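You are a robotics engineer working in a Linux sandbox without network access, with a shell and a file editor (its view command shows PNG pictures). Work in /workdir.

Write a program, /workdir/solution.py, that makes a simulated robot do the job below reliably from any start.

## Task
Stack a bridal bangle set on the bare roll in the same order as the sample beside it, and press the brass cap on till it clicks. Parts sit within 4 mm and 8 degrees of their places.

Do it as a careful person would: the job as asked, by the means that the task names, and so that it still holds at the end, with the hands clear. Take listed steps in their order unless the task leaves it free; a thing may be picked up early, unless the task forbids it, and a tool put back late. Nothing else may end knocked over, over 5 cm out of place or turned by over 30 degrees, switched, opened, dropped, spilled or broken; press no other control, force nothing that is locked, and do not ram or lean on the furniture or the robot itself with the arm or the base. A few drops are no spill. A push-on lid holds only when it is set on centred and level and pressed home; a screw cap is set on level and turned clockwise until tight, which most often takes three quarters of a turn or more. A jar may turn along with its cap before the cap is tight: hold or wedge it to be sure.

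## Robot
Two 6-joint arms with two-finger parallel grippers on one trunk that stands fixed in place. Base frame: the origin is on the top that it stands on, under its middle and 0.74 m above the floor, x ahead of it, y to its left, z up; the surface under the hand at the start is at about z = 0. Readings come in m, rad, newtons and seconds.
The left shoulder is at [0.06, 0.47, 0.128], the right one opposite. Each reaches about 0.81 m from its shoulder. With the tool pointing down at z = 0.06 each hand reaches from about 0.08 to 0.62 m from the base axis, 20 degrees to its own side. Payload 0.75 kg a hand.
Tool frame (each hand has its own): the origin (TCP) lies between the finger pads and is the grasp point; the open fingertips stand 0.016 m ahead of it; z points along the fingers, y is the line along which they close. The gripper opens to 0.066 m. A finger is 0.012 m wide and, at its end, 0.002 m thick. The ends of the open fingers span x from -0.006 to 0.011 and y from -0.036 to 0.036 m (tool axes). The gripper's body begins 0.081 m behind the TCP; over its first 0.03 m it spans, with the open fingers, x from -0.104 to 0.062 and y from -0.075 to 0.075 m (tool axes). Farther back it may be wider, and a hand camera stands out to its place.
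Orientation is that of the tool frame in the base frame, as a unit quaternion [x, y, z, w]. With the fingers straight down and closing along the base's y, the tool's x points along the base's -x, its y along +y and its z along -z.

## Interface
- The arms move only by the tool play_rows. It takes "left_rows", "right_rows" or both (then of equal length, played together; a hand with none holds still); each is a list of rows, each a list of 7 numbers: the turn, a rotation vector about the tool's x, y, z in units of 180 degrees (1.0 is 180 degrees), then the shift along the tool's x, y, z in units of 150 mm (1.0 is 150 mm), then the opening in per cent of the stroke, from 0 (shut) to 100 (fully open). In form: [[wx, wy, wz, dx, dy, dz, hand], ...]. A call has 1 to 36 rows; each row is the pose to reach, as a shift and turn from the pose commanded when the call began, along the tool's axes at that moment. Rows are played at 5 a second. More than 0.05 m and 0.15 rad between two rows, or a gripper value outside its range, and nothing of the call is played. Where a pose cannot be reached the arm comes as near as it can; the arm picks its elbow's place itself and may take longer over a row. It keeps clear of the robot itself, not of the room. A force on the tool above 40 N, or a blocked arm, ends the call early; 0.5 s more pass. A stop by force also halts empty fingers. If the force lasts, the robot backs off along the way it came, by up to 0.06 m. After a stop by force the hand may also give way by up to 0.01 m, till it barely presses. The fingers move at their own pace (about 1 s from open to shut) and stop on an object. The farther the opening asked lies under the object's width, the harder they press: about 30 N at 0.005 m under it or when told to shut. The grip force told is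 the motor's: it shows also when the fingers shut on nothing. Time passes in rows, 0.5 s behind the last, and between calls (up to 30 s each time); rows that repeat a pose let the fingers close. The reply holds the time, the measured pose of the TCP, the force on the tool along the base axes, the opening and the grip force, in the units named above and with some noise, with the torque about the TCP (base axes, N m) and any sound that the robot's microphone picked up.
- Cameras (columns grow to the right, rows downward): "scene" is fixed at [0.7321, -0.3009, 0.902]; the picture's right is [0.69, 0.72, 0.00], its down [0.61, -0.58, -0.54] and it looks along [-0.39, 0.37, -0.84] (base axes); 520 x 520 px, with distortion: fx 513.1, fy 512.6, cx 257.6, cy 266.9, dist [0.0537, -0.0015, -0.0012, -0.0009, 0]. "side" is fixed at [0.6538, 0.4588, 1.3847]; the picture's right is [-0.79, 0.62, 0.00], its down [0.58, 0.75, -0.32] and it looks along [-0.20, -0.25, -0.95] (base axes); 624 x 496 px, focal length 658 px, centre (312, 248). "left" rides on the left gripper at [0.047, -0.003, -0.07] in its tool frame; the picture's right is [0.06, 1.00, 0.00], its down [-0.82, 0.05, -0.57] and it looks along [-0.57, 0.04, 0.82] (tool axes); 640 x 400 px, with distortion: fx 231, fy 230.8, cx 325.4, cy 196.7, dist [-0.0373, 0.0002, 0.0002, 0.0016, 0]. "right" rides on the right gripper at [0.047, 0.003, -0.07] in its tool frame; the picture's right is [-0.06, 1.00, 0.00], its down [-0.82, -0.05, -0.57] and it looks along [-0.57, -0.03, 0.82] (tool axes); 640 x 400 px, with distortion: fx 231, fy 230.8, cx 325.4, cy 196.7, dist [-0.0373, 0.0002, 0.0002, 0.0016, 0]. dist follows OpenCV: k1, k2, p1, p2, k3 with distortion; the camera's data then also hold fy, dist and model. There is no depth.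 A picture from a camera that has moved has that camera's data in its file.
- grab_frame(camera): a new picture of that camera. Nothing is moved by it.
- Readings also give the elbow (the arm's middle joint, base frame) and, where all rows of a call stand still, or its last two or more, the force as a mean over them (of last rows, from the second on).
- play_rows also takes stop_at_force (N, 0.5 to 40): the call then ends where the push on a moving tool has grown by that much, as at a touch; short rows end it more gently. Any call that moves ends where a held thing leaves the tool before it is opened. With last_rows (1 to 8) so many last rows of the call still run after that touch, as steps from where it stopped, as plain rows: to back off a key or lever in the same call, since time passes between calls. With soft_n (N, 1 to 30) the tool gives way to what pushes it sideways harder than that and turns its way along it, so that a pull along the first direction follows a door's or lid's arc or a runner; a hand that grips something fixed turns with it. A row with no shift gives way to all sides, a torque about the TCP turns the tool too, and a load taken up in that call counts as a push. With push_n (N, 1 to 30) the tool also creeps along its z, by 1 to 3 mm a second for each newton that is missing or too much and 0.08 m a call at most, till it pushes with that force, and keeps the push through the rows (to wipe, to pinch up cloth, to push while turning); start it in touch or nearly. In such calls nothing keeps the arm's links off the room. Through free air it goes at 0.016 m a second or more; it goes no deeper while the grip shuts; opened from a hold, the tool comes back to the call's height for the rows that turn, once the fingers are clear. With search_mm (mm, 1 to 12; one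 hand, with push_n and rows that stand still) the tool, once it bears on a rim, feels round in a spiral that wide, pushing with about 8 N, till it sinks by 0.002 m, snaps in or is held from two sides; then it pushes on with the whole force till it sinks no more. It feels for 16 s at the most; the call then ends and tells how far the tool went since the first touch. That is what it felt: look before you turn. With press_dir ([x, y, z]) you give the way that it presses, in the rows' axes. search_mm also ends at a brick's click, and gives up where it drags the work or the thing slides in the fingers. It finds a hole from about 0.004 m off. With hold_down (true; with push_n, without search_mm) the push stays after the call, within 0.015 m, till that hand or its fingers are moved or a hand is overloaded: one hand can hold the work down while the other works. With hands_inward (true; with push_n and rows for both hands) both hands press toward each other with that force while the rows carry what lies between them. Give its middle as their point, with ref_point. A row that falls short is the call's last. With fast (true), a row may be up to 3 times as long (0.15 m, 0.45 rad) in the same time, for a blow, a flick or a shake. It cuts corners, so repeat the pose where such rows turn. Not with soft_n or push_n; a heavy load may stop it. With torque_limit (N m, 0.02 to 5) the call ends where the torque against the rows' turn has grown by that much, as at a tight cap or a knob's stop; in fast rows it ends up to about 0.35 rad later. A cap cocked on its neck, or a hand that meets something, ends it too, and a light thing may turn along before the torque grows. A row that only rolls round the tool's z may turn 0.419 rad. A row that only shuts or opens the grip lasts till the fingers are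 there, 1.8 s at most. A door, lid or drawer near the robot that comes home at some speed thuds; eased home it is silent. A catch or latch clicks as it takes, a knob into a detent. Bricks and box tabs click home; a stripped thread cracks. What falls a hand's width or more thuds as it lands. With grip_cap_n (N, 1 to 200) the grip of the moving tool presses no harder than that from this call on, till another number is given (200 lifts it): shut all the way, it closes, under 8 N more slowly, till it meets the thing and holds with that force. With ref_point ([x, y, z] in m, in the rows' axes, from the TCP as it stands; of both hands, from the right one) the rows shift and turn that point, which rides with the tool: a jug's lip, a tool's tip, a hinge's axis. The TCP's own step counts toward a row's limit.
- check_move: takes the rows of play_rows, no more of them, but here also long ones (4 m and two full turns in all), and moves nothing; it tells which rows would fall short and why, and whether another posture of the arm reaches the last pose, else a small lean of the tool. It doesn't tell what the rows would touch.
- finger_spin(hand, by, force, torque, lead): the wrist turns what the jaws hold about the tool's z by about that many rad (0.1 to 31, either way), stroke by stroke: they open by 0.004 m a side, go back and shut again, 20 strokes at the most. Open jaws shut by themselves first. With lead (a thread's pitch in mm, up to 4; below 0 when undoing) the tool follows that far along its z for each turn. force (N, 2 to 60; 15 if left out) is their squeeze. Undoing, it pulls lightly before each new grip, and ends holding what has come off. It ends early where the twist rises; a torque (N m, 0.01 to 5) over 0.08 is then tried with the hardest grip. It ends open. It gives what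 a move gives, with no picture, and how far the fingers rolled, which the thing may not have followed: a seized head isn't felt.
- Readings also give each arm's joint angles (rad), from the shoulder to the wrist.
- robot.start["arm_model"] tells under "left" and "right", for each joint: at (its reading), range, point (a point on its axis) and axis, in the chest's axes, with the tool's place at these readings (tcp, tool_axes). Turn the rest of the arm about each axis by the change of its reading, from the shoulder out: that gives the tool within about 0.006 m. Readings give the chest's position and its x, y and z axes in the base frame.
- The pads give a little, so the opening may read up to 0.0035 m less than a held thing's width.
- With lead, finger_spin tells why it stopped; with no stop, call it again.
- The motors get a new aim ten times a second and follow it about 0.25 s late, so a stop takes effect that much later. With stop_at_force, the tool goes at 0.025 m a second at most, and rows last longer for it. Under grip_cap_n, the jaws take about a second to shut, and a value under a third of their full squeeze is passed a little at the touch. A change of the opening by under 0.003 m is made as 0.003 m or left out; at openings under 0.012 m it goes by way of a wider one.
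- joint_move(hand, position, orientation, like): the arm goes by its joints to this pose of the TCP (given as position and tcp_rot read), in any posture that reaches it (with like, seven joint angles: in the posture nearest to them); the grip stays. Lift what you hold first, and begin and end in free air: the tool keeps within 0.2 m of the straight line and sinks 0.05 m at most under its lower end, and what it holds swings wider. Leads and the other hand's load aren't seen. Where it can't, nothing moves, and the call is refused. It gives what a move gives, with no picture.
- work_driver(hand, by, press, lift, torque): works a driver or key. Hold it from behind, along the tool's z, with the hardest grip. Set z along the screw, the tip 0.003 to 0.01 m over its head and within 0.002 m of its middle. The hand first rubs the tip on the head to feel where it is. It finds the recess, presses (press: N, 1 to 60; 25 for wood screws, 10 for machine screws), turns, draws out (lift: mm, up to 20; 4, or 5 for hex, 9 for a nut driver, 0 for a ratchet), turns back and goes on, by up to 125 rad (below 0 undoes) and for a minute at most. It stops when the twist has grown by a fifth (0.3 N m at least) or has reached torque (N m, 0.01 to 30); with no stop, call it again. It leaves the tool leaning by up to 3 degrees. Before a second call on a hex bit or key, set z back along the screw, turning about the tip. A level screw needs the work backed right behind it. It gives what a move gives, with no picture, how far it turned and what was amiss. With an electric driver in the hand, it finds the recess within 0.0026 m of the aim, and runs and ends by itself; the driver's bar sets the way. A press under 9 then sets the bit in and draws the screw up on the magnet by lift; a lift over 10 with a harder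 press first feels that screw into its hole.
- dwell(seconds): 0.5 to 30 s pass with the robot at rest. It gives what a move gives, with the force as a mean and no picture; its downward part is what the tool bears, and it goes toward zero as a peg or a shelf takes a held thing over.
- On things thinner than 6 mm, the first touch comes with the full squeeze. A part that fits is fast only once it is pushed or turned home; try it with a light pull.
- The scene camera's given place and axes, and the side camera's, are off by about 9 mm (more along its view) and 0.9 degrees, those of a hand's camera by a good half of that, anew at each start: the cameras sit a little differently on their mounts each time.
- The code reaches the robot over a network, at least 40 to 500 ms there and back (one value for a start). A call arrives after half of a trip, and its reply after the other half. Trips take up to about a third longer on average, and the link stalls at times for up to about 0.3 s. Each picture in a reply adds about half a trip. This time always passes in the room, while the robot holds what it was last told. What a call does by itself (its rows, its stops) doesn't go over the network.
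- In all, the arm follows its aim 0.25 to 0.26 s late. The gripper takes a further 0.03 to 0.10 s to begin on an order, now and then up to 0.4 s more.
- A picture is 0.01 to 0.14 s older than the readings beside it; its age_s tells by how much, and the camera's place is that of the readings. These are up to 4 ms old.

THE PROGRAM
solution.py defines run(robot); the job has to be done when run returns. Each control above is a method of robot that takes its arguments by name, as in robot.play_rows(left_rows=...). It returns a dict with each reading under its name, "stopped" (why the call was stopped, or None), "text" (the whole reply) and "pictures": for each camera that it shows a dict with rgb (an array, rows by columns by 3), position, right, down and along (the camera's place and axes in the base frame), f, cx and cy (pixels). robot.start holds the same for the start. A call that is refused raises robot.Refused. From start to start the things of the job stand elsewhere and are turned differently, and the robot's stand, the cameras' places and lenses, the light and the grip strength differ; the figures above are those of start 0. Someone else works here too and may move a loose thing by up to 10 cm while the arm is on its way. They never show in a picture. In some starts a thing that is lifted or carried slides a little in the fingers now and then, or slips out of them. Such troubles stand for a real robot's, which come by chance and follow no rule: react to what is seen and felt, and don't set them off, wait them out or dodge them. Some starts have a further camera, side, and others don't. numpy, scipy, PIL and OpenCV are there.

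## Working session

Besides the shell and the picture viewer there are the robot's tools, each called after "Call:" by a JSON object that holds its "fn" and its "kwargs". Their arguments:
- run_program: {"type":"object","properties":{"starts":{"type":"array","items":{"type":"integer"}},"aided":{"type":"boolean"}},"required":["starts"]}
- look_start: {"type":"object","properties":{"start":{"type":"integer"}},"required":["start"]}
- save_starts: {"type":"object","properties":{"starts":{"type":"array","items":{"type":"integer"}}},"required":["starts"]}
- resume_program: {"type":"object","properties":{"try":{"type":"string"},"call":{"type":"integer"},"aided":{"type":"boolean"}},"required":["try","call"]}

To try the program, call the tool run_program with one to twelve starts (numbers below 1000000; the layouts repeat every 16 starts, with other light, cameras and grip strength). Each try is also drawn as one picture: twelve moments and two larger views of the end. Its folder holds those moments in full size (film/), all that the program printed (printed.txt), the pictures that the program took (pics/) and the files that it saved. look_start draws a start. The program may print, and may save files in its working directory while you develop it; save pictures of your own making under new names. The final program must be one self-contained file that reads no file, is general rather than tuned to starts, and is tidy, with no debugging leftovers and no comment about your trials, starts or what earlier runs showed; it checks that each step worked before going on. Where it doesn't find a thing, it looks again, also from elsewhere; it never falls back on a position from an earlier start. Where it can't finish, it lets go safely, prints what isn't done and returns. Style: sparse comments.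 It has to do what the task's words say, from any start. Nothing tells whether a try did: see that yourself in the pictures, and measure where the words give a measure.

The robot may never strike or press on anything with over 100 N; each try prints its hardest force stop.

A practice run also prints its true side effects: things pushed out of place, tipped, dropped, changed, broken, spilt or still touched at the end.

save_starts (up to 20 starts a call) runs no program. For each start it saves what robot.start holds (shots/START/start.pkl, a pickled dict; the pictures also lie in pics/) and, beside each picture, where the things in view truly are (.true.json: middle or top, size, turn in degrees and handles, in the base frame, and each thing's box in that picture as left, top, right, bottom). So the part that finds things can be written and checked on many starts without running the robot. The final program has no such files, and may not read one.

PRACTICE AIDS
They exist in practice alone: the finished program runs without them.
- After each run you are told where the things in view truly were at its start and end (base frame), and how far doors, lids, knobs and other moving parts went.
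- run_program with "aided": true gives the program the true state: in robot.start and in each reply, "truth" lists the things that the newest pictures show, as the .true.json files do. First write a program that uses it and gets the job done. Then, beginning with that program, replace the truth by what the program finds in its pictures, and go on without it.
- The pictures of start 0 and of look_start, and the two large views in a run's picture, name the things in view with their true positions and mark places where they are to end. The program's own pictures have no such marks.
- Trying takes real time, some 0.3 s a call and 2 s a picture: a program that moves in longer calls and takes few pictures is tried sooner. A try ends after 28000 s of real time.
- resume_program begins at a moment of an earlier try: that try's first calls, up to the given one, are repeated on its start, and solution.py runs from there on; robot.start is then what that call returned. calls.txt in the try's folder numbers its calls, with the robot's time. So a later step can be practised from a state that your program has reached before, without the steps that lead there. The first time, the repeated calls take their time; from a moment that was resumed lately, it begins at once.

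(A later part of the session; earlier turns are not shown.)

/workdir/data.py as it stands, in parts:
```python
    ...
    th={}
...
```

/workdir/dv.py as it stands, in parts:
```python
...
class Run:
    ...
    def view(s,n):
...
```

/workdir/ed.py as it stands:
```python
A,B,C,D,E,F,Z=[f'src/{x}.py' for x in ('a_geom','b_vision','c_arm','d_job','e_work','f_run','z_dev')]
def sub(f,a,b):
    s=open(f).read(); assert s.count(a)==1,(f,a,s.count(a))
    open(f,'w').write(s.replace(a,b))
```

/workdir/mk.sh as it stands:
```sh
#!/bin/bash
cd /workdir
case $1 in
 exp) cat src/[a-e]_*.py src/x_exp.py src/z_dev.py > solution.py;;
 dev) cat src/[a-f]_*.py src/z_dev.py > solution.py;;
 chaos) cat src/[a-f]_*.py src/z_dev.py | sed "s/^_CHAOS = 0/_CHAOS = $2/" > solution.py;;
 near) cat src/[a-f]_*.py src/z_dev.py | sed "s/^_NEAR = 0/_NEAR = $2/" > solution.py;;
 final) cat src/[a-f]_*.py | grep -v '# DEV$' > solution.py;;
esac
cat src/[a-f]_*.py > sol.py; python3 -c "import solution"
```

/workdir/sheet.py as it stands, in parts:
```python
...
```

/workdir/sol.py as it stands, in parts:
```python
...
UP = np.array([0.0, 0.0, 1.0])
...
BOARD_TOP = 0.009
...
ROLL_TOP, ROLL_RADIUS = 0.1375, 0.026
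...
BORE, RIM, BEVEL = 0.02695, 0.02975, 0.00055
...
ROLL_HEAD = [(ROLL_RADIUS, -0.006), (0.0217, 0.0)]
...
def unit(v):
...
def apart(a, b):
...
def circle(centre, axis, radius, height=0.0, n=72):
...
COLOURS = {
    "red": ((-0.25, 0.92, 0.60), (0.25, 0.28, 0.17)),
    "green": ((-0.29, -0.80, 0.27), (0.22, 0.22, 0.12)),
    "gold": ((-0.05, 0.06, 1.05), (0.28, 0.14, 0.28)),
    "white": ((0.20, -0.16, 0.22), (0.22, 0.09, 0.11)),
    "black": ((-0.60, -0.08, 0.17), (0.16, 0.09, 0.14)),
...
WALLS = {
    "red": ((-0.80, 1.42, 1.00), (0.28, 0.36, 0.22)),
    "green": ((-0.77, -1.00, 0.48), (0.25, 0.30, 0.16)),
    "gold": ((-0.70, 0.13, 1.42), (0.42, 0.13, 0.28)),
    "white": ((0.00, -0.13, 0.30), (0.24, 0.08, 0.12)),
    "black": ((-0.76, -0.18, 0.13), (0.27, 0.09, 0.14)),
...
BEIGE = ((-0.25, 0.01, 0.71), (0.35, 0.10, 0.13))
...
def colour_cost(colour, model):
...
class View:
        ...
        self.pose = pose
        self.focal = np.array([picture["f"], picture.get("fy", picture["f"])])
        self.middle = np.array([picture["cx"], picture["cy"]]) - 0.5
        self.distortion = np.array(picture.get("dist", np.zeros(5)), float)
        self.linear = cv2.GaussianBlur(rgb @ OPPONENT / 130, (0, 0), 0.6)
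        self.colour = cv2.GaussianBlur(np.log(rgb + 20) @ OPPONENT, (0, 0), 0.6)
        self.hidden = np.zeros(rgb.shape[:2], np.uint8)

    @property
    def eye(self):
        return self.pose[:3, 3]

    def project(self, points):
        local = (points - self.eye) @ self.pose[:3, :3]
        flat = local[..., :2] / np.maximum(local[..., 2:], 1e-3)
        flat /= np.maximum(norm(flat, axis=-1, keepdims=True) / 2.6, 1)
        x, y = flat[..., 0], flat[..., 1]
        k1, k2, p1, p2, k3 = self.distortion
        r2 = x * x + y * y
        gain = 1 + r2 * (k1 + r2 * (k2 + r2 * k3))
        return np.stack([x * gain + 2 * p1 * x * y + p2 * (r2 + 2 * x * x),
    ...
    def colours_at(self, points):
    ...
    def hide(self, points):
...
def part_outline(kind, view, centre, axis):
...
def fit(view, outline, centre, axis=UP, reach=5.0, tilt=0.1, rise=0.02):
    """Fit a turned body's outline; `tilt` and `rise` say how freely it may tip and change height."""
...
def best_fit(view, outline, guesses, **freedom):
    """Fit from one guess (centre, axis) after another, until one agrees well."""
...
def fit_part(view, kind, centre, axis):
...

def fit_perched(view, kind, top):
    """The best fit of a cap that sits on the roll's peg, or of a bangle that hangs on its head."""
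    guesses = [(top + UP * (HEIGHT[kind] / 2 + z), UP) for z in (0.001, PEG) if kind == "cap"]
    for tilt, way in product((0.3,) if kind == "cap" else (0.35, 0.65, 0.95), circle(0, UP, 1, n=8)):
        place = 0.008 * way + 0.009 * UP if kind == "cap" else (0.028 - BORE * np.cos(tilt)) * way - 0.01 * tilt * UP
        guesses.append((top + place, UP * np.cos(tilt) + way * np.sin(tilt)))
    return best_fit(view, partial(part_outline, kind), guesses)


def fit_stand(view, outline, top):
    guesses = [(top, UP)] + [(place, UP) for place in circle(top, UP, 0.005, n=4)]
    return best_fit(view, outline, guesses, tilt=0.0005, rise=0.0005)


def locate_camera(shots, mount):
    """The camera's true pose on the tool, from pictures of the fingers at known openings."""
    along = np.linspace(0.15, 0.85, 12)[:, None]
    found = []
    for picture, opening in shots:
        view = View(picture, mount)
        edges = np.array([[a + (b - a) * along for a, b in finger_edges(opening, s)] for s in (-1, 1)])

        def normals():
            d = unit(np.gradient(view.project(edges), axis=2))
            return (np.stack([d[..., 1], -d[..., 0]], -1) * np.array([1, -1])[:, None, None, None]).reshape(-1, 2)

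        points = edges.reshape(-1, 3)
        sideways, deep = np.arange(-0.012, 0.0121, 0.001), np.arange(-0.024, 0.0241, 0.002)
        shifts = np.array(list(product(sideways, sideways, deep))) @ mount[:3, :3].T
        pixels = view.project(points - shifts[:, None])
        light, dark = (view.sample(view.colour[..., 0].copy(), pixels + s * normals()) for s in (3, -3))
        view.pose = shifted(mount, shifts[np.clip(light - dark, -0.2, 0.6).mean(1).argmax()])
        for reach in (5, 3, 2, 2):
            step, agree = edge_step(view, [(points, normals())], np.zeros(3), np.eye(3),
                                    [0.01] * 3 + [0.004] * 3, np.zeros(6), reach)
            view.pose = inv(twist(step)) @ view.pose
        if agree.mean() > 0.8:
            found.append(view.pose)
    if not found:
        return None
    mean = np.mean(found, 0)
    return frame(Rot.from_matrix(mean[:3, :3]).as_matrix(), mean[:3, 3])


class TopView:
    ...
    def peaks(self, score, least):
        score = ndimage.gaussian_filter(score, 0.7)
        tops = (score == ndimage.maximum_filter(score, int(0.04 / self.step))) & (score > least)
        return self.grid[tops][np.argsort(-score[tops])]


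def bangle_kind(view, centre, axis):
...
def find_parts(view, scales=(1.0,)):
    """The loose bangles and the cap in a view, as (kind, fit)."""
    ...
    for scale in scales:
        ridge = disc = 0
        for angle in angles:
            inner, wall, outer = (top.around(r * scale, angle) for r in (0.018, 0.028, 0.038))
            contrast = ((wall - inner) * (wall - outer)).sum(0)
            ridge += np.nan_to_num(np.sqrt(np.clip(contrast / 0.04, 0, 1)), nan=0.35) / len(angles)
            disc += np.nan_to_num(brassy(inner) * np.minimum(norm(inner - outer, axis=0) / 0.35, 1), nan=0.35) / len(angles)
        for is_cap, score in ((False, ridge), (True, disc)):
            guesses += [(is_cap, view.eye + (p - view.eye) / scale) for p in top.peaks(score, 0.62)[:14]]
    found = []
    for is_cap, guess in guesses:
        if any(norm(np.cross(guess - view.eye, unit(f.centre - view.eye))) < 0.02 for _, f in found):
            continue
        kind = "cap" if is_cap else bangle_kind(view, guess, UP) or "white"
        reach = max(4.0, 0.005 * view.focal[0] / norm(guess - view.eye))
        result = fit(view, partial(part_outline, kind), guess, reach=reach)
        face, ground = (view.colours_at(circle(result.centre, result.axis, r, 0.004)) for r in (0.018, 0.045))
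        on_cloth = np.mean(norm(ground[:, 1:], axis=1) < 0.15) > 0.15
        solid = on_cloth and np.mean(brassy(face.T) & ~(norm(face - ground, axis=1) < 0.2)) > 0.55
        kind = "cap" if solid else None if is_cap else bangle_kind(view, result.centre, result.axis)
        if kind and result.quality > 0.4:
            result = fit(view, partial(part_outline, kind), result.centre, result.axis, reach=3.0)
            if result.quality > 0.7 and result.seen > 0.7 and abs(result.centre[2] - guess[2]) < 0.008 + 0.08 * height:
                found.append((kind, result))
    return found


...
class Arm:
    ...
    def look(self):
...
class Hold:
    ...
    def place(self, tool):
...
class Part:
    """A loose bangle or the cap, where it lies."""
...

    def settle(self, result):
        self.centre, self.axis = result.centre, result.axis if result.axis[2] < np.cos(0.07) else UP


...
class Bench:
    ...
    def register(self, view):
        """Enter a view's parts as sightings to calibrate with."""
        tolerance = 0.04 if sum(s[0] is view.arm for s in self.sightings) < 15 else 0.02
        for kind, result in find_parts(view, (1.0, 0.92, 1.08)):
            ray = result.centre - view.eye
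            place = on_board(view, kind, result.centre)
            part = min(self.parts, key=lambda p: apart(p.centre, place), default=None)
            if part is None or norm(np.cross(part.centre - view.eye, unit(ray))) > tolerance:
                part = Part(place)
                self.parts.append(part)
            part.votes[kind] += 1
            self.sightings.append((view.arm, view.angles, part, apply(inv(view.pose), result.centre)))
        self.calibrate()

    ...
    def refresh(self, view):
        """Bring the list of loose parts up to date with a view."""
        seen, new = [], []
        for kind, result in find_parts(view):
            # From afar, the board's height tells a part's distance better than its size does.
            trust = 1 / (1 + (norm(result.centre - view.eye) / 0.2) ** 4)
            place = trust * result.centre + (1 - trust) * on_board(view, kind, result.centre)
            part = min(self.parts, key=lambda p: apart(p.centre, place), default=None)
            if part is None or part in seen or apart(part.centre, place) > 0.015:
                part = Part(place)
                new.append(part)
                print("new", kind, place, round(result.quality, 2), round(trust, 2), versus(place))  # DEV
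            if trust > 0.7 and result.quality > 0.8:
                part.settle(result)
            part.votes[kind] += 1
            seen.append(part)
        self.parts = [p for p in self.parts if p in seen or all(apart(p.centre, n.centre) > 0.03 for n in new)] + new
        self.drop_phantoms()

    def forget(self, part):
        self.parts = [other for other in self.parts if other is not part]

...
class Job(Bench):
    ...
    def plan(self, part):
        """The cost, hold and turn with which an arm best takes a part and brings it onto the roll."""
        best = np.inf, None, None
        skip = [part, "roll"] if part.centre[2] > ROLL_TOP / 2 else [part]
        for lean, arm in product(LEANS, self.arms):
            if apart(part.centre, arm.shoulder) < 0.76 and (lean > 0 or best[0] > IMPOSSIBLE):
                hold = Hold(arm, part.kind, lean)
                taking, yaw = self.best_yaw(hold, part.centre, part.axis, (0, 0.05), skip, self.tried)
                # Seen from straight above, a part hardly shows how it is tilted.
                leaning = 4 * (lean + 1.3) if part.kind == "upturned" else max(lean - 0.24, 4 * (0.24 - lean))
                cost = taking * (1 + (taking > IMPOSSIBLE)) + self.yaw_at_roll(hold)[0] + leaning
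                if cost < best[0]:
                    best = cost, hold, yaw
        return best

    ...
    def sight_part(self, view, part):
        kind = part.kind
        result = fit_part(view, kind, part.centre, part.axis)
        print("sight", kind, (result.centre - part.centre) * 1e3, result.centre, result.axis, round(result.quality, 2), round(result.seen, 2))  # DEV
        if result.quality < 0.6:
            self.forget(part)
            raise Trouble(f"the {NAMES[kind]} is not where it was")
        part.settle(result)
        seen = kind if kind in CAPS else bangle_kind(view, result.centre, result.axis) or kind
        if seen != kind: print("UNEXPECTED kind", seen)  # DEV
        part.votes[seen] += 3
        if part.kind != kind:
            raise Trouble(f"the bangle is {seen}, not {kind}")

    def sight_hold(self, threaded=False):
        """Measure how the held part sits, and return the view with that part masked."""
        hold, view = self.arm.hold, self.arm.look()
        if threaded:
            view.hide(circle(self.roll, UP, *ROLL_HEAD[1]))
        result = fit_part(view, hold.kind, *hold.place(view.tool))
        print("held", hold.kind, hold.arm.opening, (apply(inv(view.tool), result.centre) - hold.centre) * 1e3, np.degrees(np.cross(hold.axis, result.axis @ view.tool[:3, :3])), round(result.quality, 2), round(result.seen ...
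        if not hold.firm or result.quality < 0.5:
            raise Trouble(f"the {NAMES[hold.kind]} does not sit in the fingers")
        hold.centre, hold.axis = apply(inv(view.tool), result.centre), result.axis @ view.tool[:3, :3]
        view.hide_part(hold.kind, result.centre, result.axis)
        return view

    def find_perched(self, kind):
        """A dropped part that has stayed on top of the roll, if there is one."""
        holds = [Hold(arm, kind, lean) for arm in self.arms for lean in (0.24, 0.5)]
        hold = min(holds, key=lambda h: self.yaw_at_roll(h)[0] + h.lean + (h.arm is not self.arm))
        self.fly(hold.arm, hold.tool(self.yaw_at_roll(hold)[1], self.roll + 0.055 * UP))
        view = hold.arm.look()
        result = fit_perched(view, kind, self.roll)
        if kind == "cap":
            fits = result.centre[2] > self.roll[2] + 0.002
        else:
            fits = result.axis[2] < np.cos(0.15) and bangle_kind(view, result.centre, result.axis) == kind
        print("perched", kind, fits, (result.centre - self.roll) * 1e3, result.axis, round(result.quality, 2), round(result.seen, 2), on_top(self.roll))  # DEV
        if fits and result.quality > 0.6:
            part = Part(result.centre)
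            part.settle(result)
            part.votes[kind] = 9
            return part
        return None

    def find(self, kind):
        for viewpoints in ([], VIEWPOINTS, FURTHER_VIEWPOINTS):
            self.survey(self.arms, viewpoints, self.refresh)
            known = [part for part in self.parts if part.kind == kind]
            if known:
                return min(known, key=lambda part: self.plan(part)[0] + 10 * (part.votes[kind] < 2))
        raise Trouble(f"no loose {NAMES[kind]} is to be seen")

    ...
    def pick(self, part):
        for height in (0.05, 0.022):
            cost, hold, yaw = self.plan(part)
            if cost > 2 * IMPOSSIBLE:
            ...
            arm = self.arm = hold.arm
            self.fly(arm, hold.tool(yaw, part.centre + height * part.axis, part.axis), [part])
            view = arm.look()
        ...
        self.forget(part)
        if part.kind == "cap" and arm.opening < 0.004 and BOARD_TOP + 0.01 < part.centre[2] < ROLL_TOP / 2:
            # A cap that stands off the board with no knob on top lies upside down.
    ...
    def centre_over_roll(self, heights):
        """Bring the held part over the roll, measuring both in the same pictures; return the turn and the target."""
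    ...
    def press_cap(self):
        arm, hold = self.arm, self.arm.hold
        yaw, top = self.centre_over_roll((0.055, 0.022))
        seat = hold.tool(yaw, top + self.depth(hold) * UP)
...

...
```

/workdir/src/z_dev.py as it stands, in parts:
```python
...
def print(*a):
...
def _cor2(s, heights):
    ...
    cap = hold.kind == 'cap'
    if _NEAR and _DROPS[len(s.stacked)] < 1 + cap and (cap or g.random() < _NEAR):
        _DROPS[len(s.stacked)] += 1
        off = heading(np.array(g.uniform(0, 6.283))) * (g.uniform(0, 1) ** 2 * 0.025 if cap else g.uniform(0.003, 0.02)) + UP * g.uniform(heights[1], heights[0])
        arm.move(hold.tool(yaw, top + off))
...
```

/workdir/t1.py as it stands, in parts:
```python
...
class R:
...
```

View /workdir/v/o1.png

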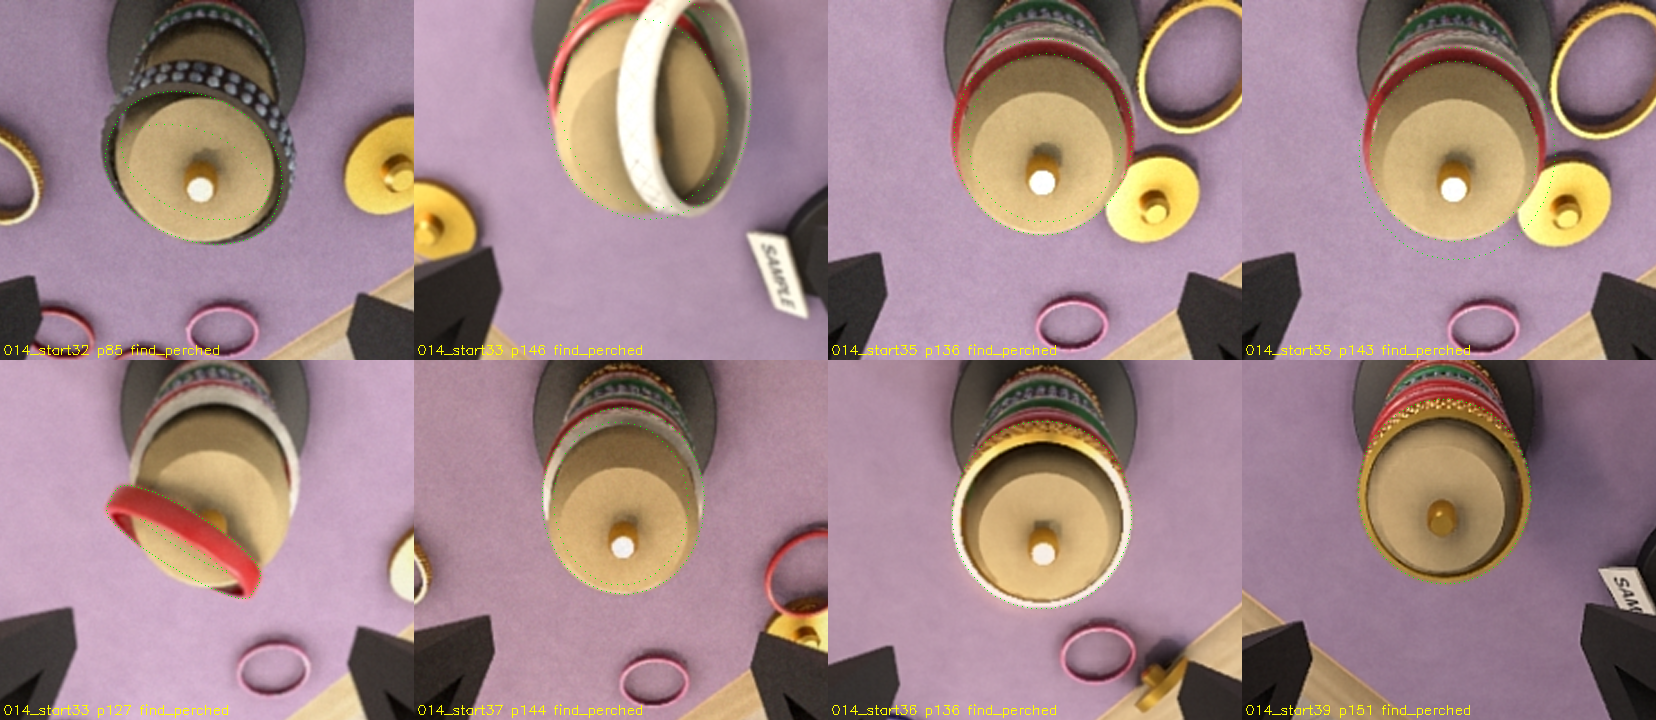

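View /workdir/v/o2.png

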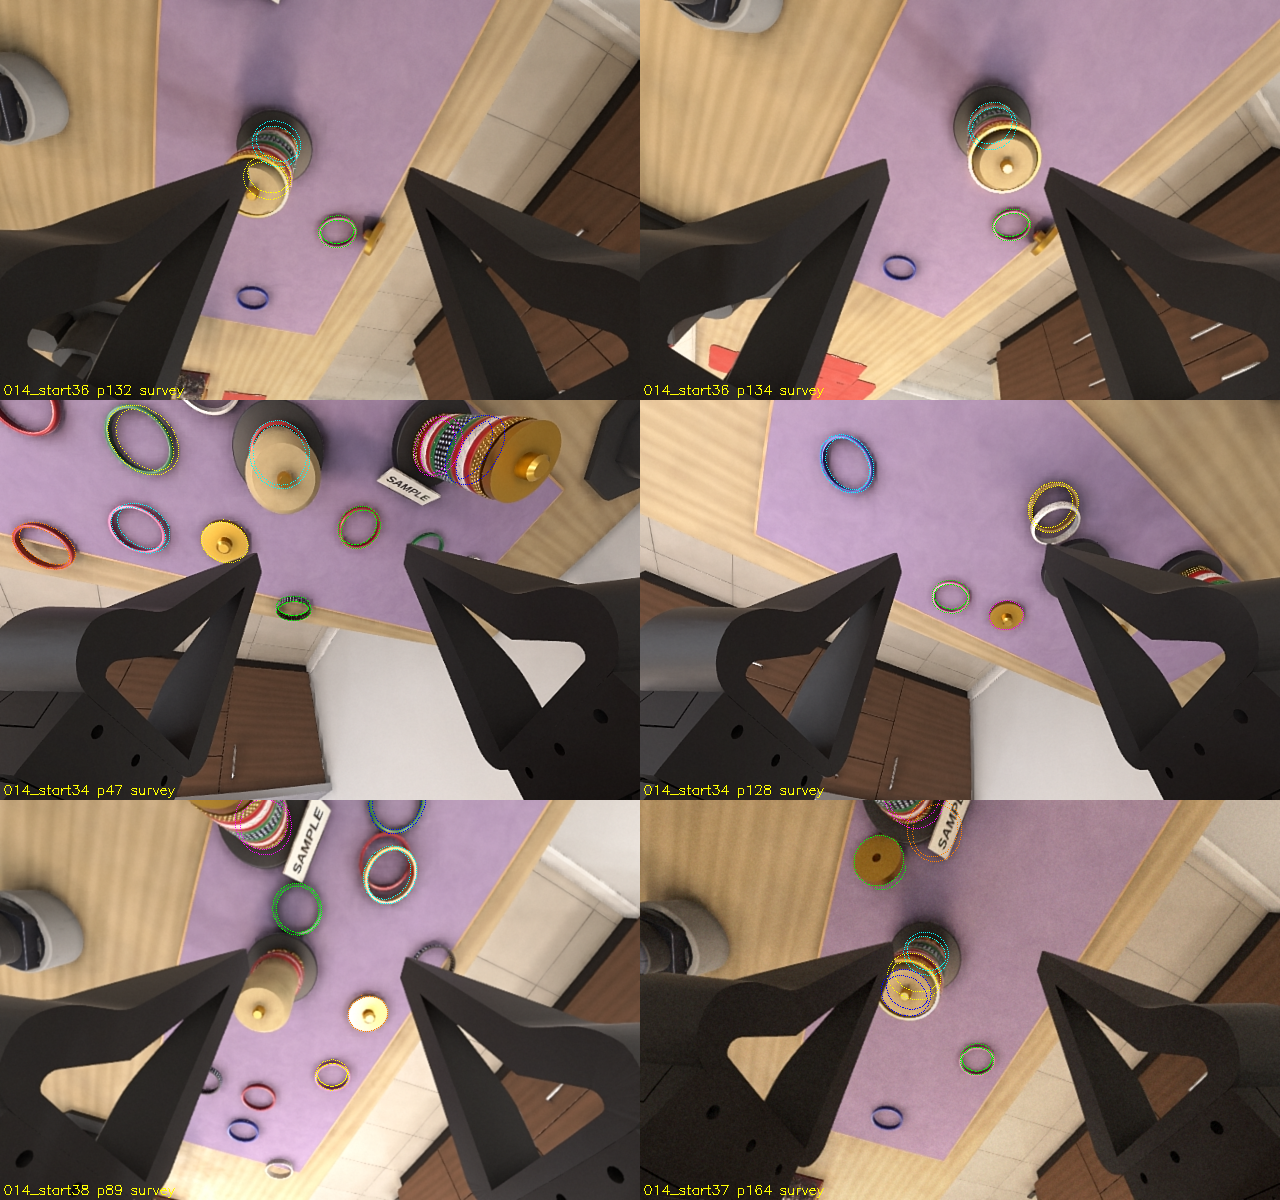

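```bash
cd /workdir && python3 - <<'EOF'
from ed import *
s=open(B).read(); a=s.index('def fit_perched'); b=s.index('def fit_stand')
s=s[:a]+'''def behind_roll(view, points, top):
    sight = points + unit(view.eye - points) * np.arange(0, 0.06, 0.004)[:, None, None] - top
    return ((norm(sight[..., :2], axis=-1) < ROLL_RADIUS - 0.001) & (sight[..., 2] < -0.002)).any(0)


def fit_perched(view, kind, top):
    """Fit a cap that sits on the roll's peg, or a bangle that hangs on its head; the quality is 0 if none does."""
    if kind == "cap":
        result = best_fit(view, partial(part_outline, kind), [(top + z * UP, UP) for z in (0.006, 0.013)])
        return result if result.centre[2] > top[2] + 0.002 else result._replace(quality=0)
    models = [COLOURS[kind], WALLS[kind]] + [COLOURS["white"]] * (kind == "gold")

    def coloured(centre, axis):
        points = np.vstack([circle(centre, axis, (BORE + RIM) / 2, z, 36) for z in (-0.003, 0.003)])
        colours = view.colours_at(points[~behind_roll(view, points, top)])
        cost = np.min([colour_cost(colours, model) for model in models], 0)
        return np.mean((cost < np.minimum(colour_cost(colours, BEIGE), 12)) & (norm(colours[:, 1:], axis=1) > 0.1))

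    def outline(view, centre, axis):
        (points, normals), = part_outline(kind, view, centre, axis)
        free = ~behind_roll(view, points, top)
        return [(points[free], normals[free])]

    guesses = [(top + 0.018 * tilt ** 2 * way - 0.009 * UP, UP * np.cos(tilt) + way * np.sin(tilt))
               for tilt, way in product(np.arange(0.25, 1.1, 0.1), circle(0, UP, 1, n=36))]
    result = fit(view, outline, *max(guesses, key=lambda guess: coloured(*guess)))
    return result if result.axis[2] < np.cos(0.12) and coloured(*result[:2]) > 0.6 else result._replace(quality=0)


'''+s[b:]
open(B,'w').write(s)
sub(E,'''        view = hold.arm.look()
        result = fit_perched(view, kind, self.roll)
        if kind == "cap":
            fits = result.centre[2] > self.roll[2] + 0.002
        else:
            fits = result.axis[2] < np.cos(0.15) and bangle_kind(view, result.centre, result.axis) == kind
        print("perched", kind, fits, (result''','''        result = fit_perched(hold.arm.look(), kind, self.roll)
        print("perched", kind, (result''')
sub(E,'if fits and result.quality > 0.6:','if result.quality > 0.6:')
sub(E,'''        result = fit_part(view, kind, part.centre, part.axis)
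''','''        result = fit_perched(view, kind, self.roll) if part.perched else fit_part(view, kind, part.centre, part.axis)
''')
sub(E,'''        skip = [part, "roll"] if part.centre[2] > ROLL_TOP / 2 else [part]
''','''        skip = self.heap(part) + ["roll"] * part.perched
''')
sub(E,'BOARD_TOP + 0.01 < part.centre[2] < ROLL_TOP / 2:','part.centre[2] > BOARD_TOP + 0.01 and not part.perched:')
sub(E,'part.axis, part.axis), [part])','part.axis, part.axis), self.heap(part))')
sub(E,'''            view.hide(circle(self.roll, UP, *ROLL_HEAD[1]))
        result = fit_part(view, hold.kind, *hold.place(view.tool))
''','''            # A wider search could take the bangle's shadow on the roll for the bangle.
            view.hide(circle(self.roll, UP, *ROLL_HEAD[1]))
            result = fit(view, partial(part_outline, hold.kind), *hold.place(view.tool), reach=4.0)
        if not threaded or result.quality < 0.55:
            result = fit_part(view, hold.kind, *hold.place(view.tool))
''')
sub(D,'''    def settle(self, result):''','''    @property
    def perched(self):
        return bool(self.centre[2] > ROLL_TOP / 2)

    def settle(self, result):''')
sub(D,'''    def forget(self, part):''','''    def heap(self, part):
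        return [other for other in self.parts if apart(other.centre, part.centre) < RIM]

    def forget(self, part):''')
EOF
./mk.sh dev; cat > t20.py <<'E'
from dv import *
from sol import *
import sol
for d in sorted(glob.glob('runs/%s_*'%sys.argv[1])):
    r=Run(d[5:]); L={int(l.split()[1][1:-1]):l for l in open(d+'/dev.txt') if ' perched ' in l}
    roll=None; rolls={}
    for f in r.log['fits']:
        if f['tag']=='sight_roll' and f['r'][2]>.55: rolls[f['n']]=f['r'][0]
    last=None
    for n,l in L.items():
        kind=l.split()[3]; roll=rolls[max(k for k in rolls if k<n)]
        for m in (n,n+1,n+2):
            if m not in r.views: break
            v=r.view(m); T=[(t['name'],t['tilt']) for t in v.meta['truth'] if t['centre'][2]>.12 and apart(np.array(t['centre']),roll)<.05 and (6<t['tilt']<174 or 'cap' in t['name'])]
            x=fit_perched(v,kind,roll)
            if T or x.quality>0: print(d[5:],m,kind,round(x.quality,2),np.round((x.centre-roll)*1e3),round(np.degrees(np.arccos(x.axis[2]))),T)
            if not T or r.views[m+1]['tag']!='pick': break
E
python3 t20.py 014
```

```text
014_start32 85 black 0.89 [ -1.  -0. -10.] 20 [('studded black bangle', 20)]
014_start33 86 green 0.92 [-1.  5. -8.] 34 [('green bangle', 33)]
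014_start33 87 green 0.9 [-0.  3. -8.] 33 [('green bangle', 33)]
014_start33 88 green 0.87 [-1.  3. -8.] 33 [('green bangle', 33)]
014_start33 103 red 0.75 [ -3.   5. -10.] 37 [('red bangle', 21)]
014_start33 104 red 0.73 [ -1.   3. -10.] 29 [('red bangle', 21)]
014_start33 105 red 0.83 [ -1.   4. -10.] 22 [('red bangle', 21)]
014_start33 127 red 1.0 [ -1. -16. -13.] 54 [('red bangle', 54)]
014_start33 128 red 0.78 [  0. -17. -10.] 55 [('red bangle', 54)]
014_start33 129 red 0.85 [ -0. -17. -10.] 55 [('red bangle', 54)]
014_start33 146 white 0.97 [-17.   3. -11.] 53 [('carved white bangle', 53)]
014_start35 160 cap 0.97 [-1. -0.  9.] 0 [('brass roll cap', 0)]
014_start35 161 cap 0.99 [-1. -0.  8.] 0 [('brass roll cap', 0)]
014_start35 162 cap 0.99 [-1. -0.  8.] 0 [('brass roll cap', 0)]
014_start36 126 cap 0.99 [-1.  1.  8.] 0 [('brass roll cap', 0)]
014_start36 127 cap 0.99 [-1.  1.  8.] 1 [('brass roll cap', 0)]
014_start36 128 cap 0.99 [-1.  0.  7.] 1 [('brass roll cap', 0)]
014_start37 127 white 1.0 [ 12.   9. -10.] 52 [('carved white bangle', 127)]
014_start37 128 white 0.96 [13. 12. -9.] 54 [('carved white bangle', 127)]
014_start37 129 white 0.93 [13. 12. -9.] 54 [('carved white bangle', 127)]
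014_start38 52 red 0.97 [-9. -4. -9.] 46 [('red bangle', 45)]
014_start38 53 red 0.93 [ -9.  -4. -10.] 45 [('red bangle', 45)]
014_start38 54 red 0.9 [ -9.  -4. -10.] 45 [('red bangle', 45)]
014_start39 141 cap 1.0 [-2. -0.  6.] 0 [('brass roll cap', 0)]
014_start39 142 cap 0.99 [-0. -1.  7.] 0 [('brass roll cap', 0)]
014_start39 143 cap 0.99 [ 0. -1.  7.] 0 [('brass roll cap', 0)]
```

```bash
cd /workdir && grep -n "def fit_perched\|def heap\|def perched" src/*.py && cat > t21.py <<'E'
from dv import *
from sol import *
import time
for run,spot,ns in (('014_start34',(.28,-.107),range(119,157)),('014_start38',(.395,.23),range(115,137))):
    r=Run(run); t=time.time()
    for n in ns:
        if n not in r.views: continue
        v=r.view(n); o=[(k,np.round(x.centre*1e3).tolist(),round(float(x.quality),2)) for k,x in find_parts(v) if apart(x.centre[:2],np.array(spot))<.035]
        if o: print(run,n,o)
    print(time.time()-t)
E
python3 t21.py; python3 t6.py | tail -8
```

```text
src/b_vision.py:266:def fit_perched(view, kind, top):
src/d_job.py:32:    def perched(self):
src/d_job.py:198:    def heap(self, part):
014_start34 120 [('gold', [265.0, -115.0, 18.0], 0.87)]
014_start34 128 [('gold', [266.0, -117.0, 15.0], 0.9)]
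014_start34 129 [('gold', [266.0, -117.0, 17.0], 0.95)]
014_start34 147 [('gold', [266.0, -117.0, 17.0], 0.93)]
014_start34 148 [('gold', [266.0, -117.0, 17.0], 0.93)]
014_start34 149 [('gold', [266.0, -117.0, 16.0], 0.89)]
014_start34 152 [('gold', [266.0, -117.0, 16.0], 0.88)]
014_start34 154 [('gold', [266.0, -117.0, 16.0], 0.89)]
9.853122472763062
014_start38 115 [('gold', [404.0, 226.0, 22.0], 0.94)]
014_start38 119 [('gold', [402.0, 226.0, 25.0], 0.94)]
014_start38 122 [('gold', [404.0, 225.0, 22.0], 0.94)]
014_start38 123 [('red', [394.0, 238.0, 14.0], 0.93)]
014_start38 124 [('white', [404.0, 224.0, 20.0], 0.97)]
014_start38 125 [('gold', [403.0, 216.0, 10.0], 0.9)]
014_start38 126 [('gold', [404.0, 225.0, 22.0], 0.92)]
5.710599660873413
Counter({('red', 'red'): 188, ('green', 'green'): 98, ('black', 'black'): 79, ('pink', 'pink'): 78, ('gold', 'gold'): 69, ('white', 'white'): 66, ('cap', 'cap'): 63, ('blue', 'blue'): 40, ('stand', 'white'): 2, ('stand', 'gold'): 2})
```

```bash
cd /workdir && python3 - <<'EOF'
from ed import *
sub(B,'int(0.04 / self.step)','int(0.016 / self.step)')
sub(B,'top.peaks(score, 0.62)[:14]]','top.peaks(score, 0.62)[:16]]')
sub(B,'''    found = []
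    for is_cap, guess in guesses:
        if any(norm(np.cross(guess - view.eye, unit(f.centre - view.eye))) < 0.02 for _, f in found):
            continue
''','''    found = []

    def known(place, is_cap):
        return any(norm(np.cross(place - view.eye, unit(other.centre - view.eye))) < (0.02 if is_cap else 0.008)
                   for _, other in found)

    for is_cap, guess in guesses:
        if known(guess, is_cap):
            continue
''')
sub(B,'''        if kind and result.quality > 0.4:
''','''        if kind and result.quality > 0.4 and not known(result.centre, solid):
''')
sub(D,'''            part = min(self.parts, key=lambda p: apart(p.centre, place), default=None)
            if part is None or part in seen''','''            part = min(self.parts, key=lambda p: apart(p.centre, place) + 0.01 * (p.kind != kind), default=None)
            if part is None or part in seen''')
sub(D,'''        self.parts = [p for p in self.parts if p in seen or all(apart(p.centre, n.centre) > 0.03 for n in new)] + new
''','''        stale = [old for part in new for old in self.heap(part) if old.kind == part.kind and old not in seen]
        self.parts = [part for part in self.parts if part not in stale] + new
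''')
sub(E,'''                return min(known, key=lambda part: self.plan(part)[0] + 10 * (part.votes[kind] < 2))
''','''                # One that has fallen onto another goes first; one seen only once goes last.
                return min(known, key=lambda p: self.plan(p)[0] - 3 * len(self.heap(p)) + 10 * (p.votes[kind] < 2))
''')
EOF
./mk.sh dev; python3 t21.py; python3 t6.py | tail -8; cat > t22.py <<'E'
from t1 import *
j=Job(R(0)); j.roll=np.array([.322,.071,ROLL_TOP]); j.sample=np.array([.256,.223,ROLL_TOP]); j.middle=np.array([.42,.15,.013])
for x in np.arange(.39,.15,-.025):
    row=''
    for y in np.arange(.33,-.03,-.025):
        p=Part(np.array([x,y,.013])); p.votes['red']=5; j.parts=[p]
        if min(apart(p.centre,j.roll),apart(p.centre,j.sample))<.07: row+=' .'; continue
        c=j.plan(p)[0]; row+=' '+'+oXX'[int(c//100)]
    print('%.3f'%x,row)
E
python3 t22.py
```

```text
014_start34 120 [('gold', [265.0, -115.0, 18.0], 0.87)]
014_start34 128 [('gold', [266.0, -117.0, 15.0], 0.9)]
014_start34 129 [('gold', [266.0, -117.0, 17.0], 0.95), ('white', [279.0, -104.0, 26.0], 0.95)]
014_start34 138 [('gold', [264.0, -112.0, 21.0], 0.84), ('white', [279.0, -102.0, 27.0], 0.82)]
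014_start34 139 [('white', [288.0, -119.0, -10.0], 0.75)]
014_start34 147 [('gold', [266.0, -117.0, 17.0], 0.93), ('white', [280.0, -104.0, 32.0], 0.75)]
014_start34 148 [('gold', [266.0, -117.0, 17.0], 0.93)]
014_start34 149 [('gold', [266.0, -117.0, 16.0], 0.89), ('white', [279.0, -105.0, 23.0], 0.9)]
014_start34 152 [('gold', [266.0, -117.0, 16.0], 0.88)]
014_start34 154 [('gold', [266.0, -117.0, 16.0], 0.89)]
13.76422643661499
014_start38 115 [('gold', [404.0, 226.0, 22.0], 0.94), ('red', [394.0, 238.0, 13.0], 0.84)]
014_start38 119 [('gold', [402.0, 226.0, 25.0], 0.94), ('red', [394.0, 238.0, 16.0], 0.89)]
014_start38 122 [('gold', [404.0, 225.0, 22.0], 0.94), ('red', [394.0, 238.0, 13.0], 0.81)]
014_start38 123 [('red', [394.0, 238.0, 14.0], 0.93), ('white', [406.0, 224.0, 20.0], 0.86)]
014_start38 124 [('white', [404.0, 224.0, 20.0], 0.97), ('red', [394.0, 238.0, 16.0], 0.91)]
014_start38 125 [('gold', [403.0, 216.0, 10.0], 0.9)]
014_start38 126 [('gold', [404.0, 225.0, 22.0], 0.92), ('red', [394.0, 238.0, 15.0], 0.86)]
014_start38 127 [('red', [395.0, 237.0, 10.0], 0.79)]
7.676281690597534
010_start0 12 none gold [0.2055 0.2825 0.015 ] Fit(centre=array([0.2434, 0.3083, 0.0564]), axis=array([-0.1151, -0.0752,  0.9905]), quality=np.float64(0.7304964539007093), seen=1.0)
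Counter({('red', 'red'): 188, ('green', 'green'): 98, ('black', 'black'): 79, ('pink', 'pink'): 78, ('gold', 'gold'): 69, ('white', 'white'): 66, ('cap', 'cap'): 64, ('blue', 'blue'): 40, ('stand', 'gold'): 5, ('stand', 'white'): 4, ('none', 'gold'): 1})
0.390  + + + + + + + + + + . . + + +
0.365  + + + + + + + + + . . . . + +
0.340  + + + + o o o + . . . . . . +
0.315  + + + . . . X X . . . . . . +
0.290  + + . . . . . X . . . . . + +
0.265  + + . . . . . . X . . . + + +
0.240  + + . . . . . . + + + + + + +
0.215  + X X . . . . + + + + + + + +
0.190  + X X X . . + + + + + + + + +
0.165  o o + + + + + + + + + + + + +
```

```bash
cd /workdir && python3 - <<'EOF'
from ed import *
sub(E,'self.centre_over_roll((0.055, 0.022))','self.centre_over_roll((0.035, 0.022))')
sub(Z,'< 1 + cap and','< 1 + 2 * cap and')
sub(Z,'(g.uniform(0, 1) ** 2 * 0.025 if cap','(g.uniform(0, 1) * 0.03 if cap')
open(Z,'a').write('if _NEAR == 9: Job.read_sample = lambda s: []\n')
EOF
./mk.sh near 9
```

```text
(no output)
```

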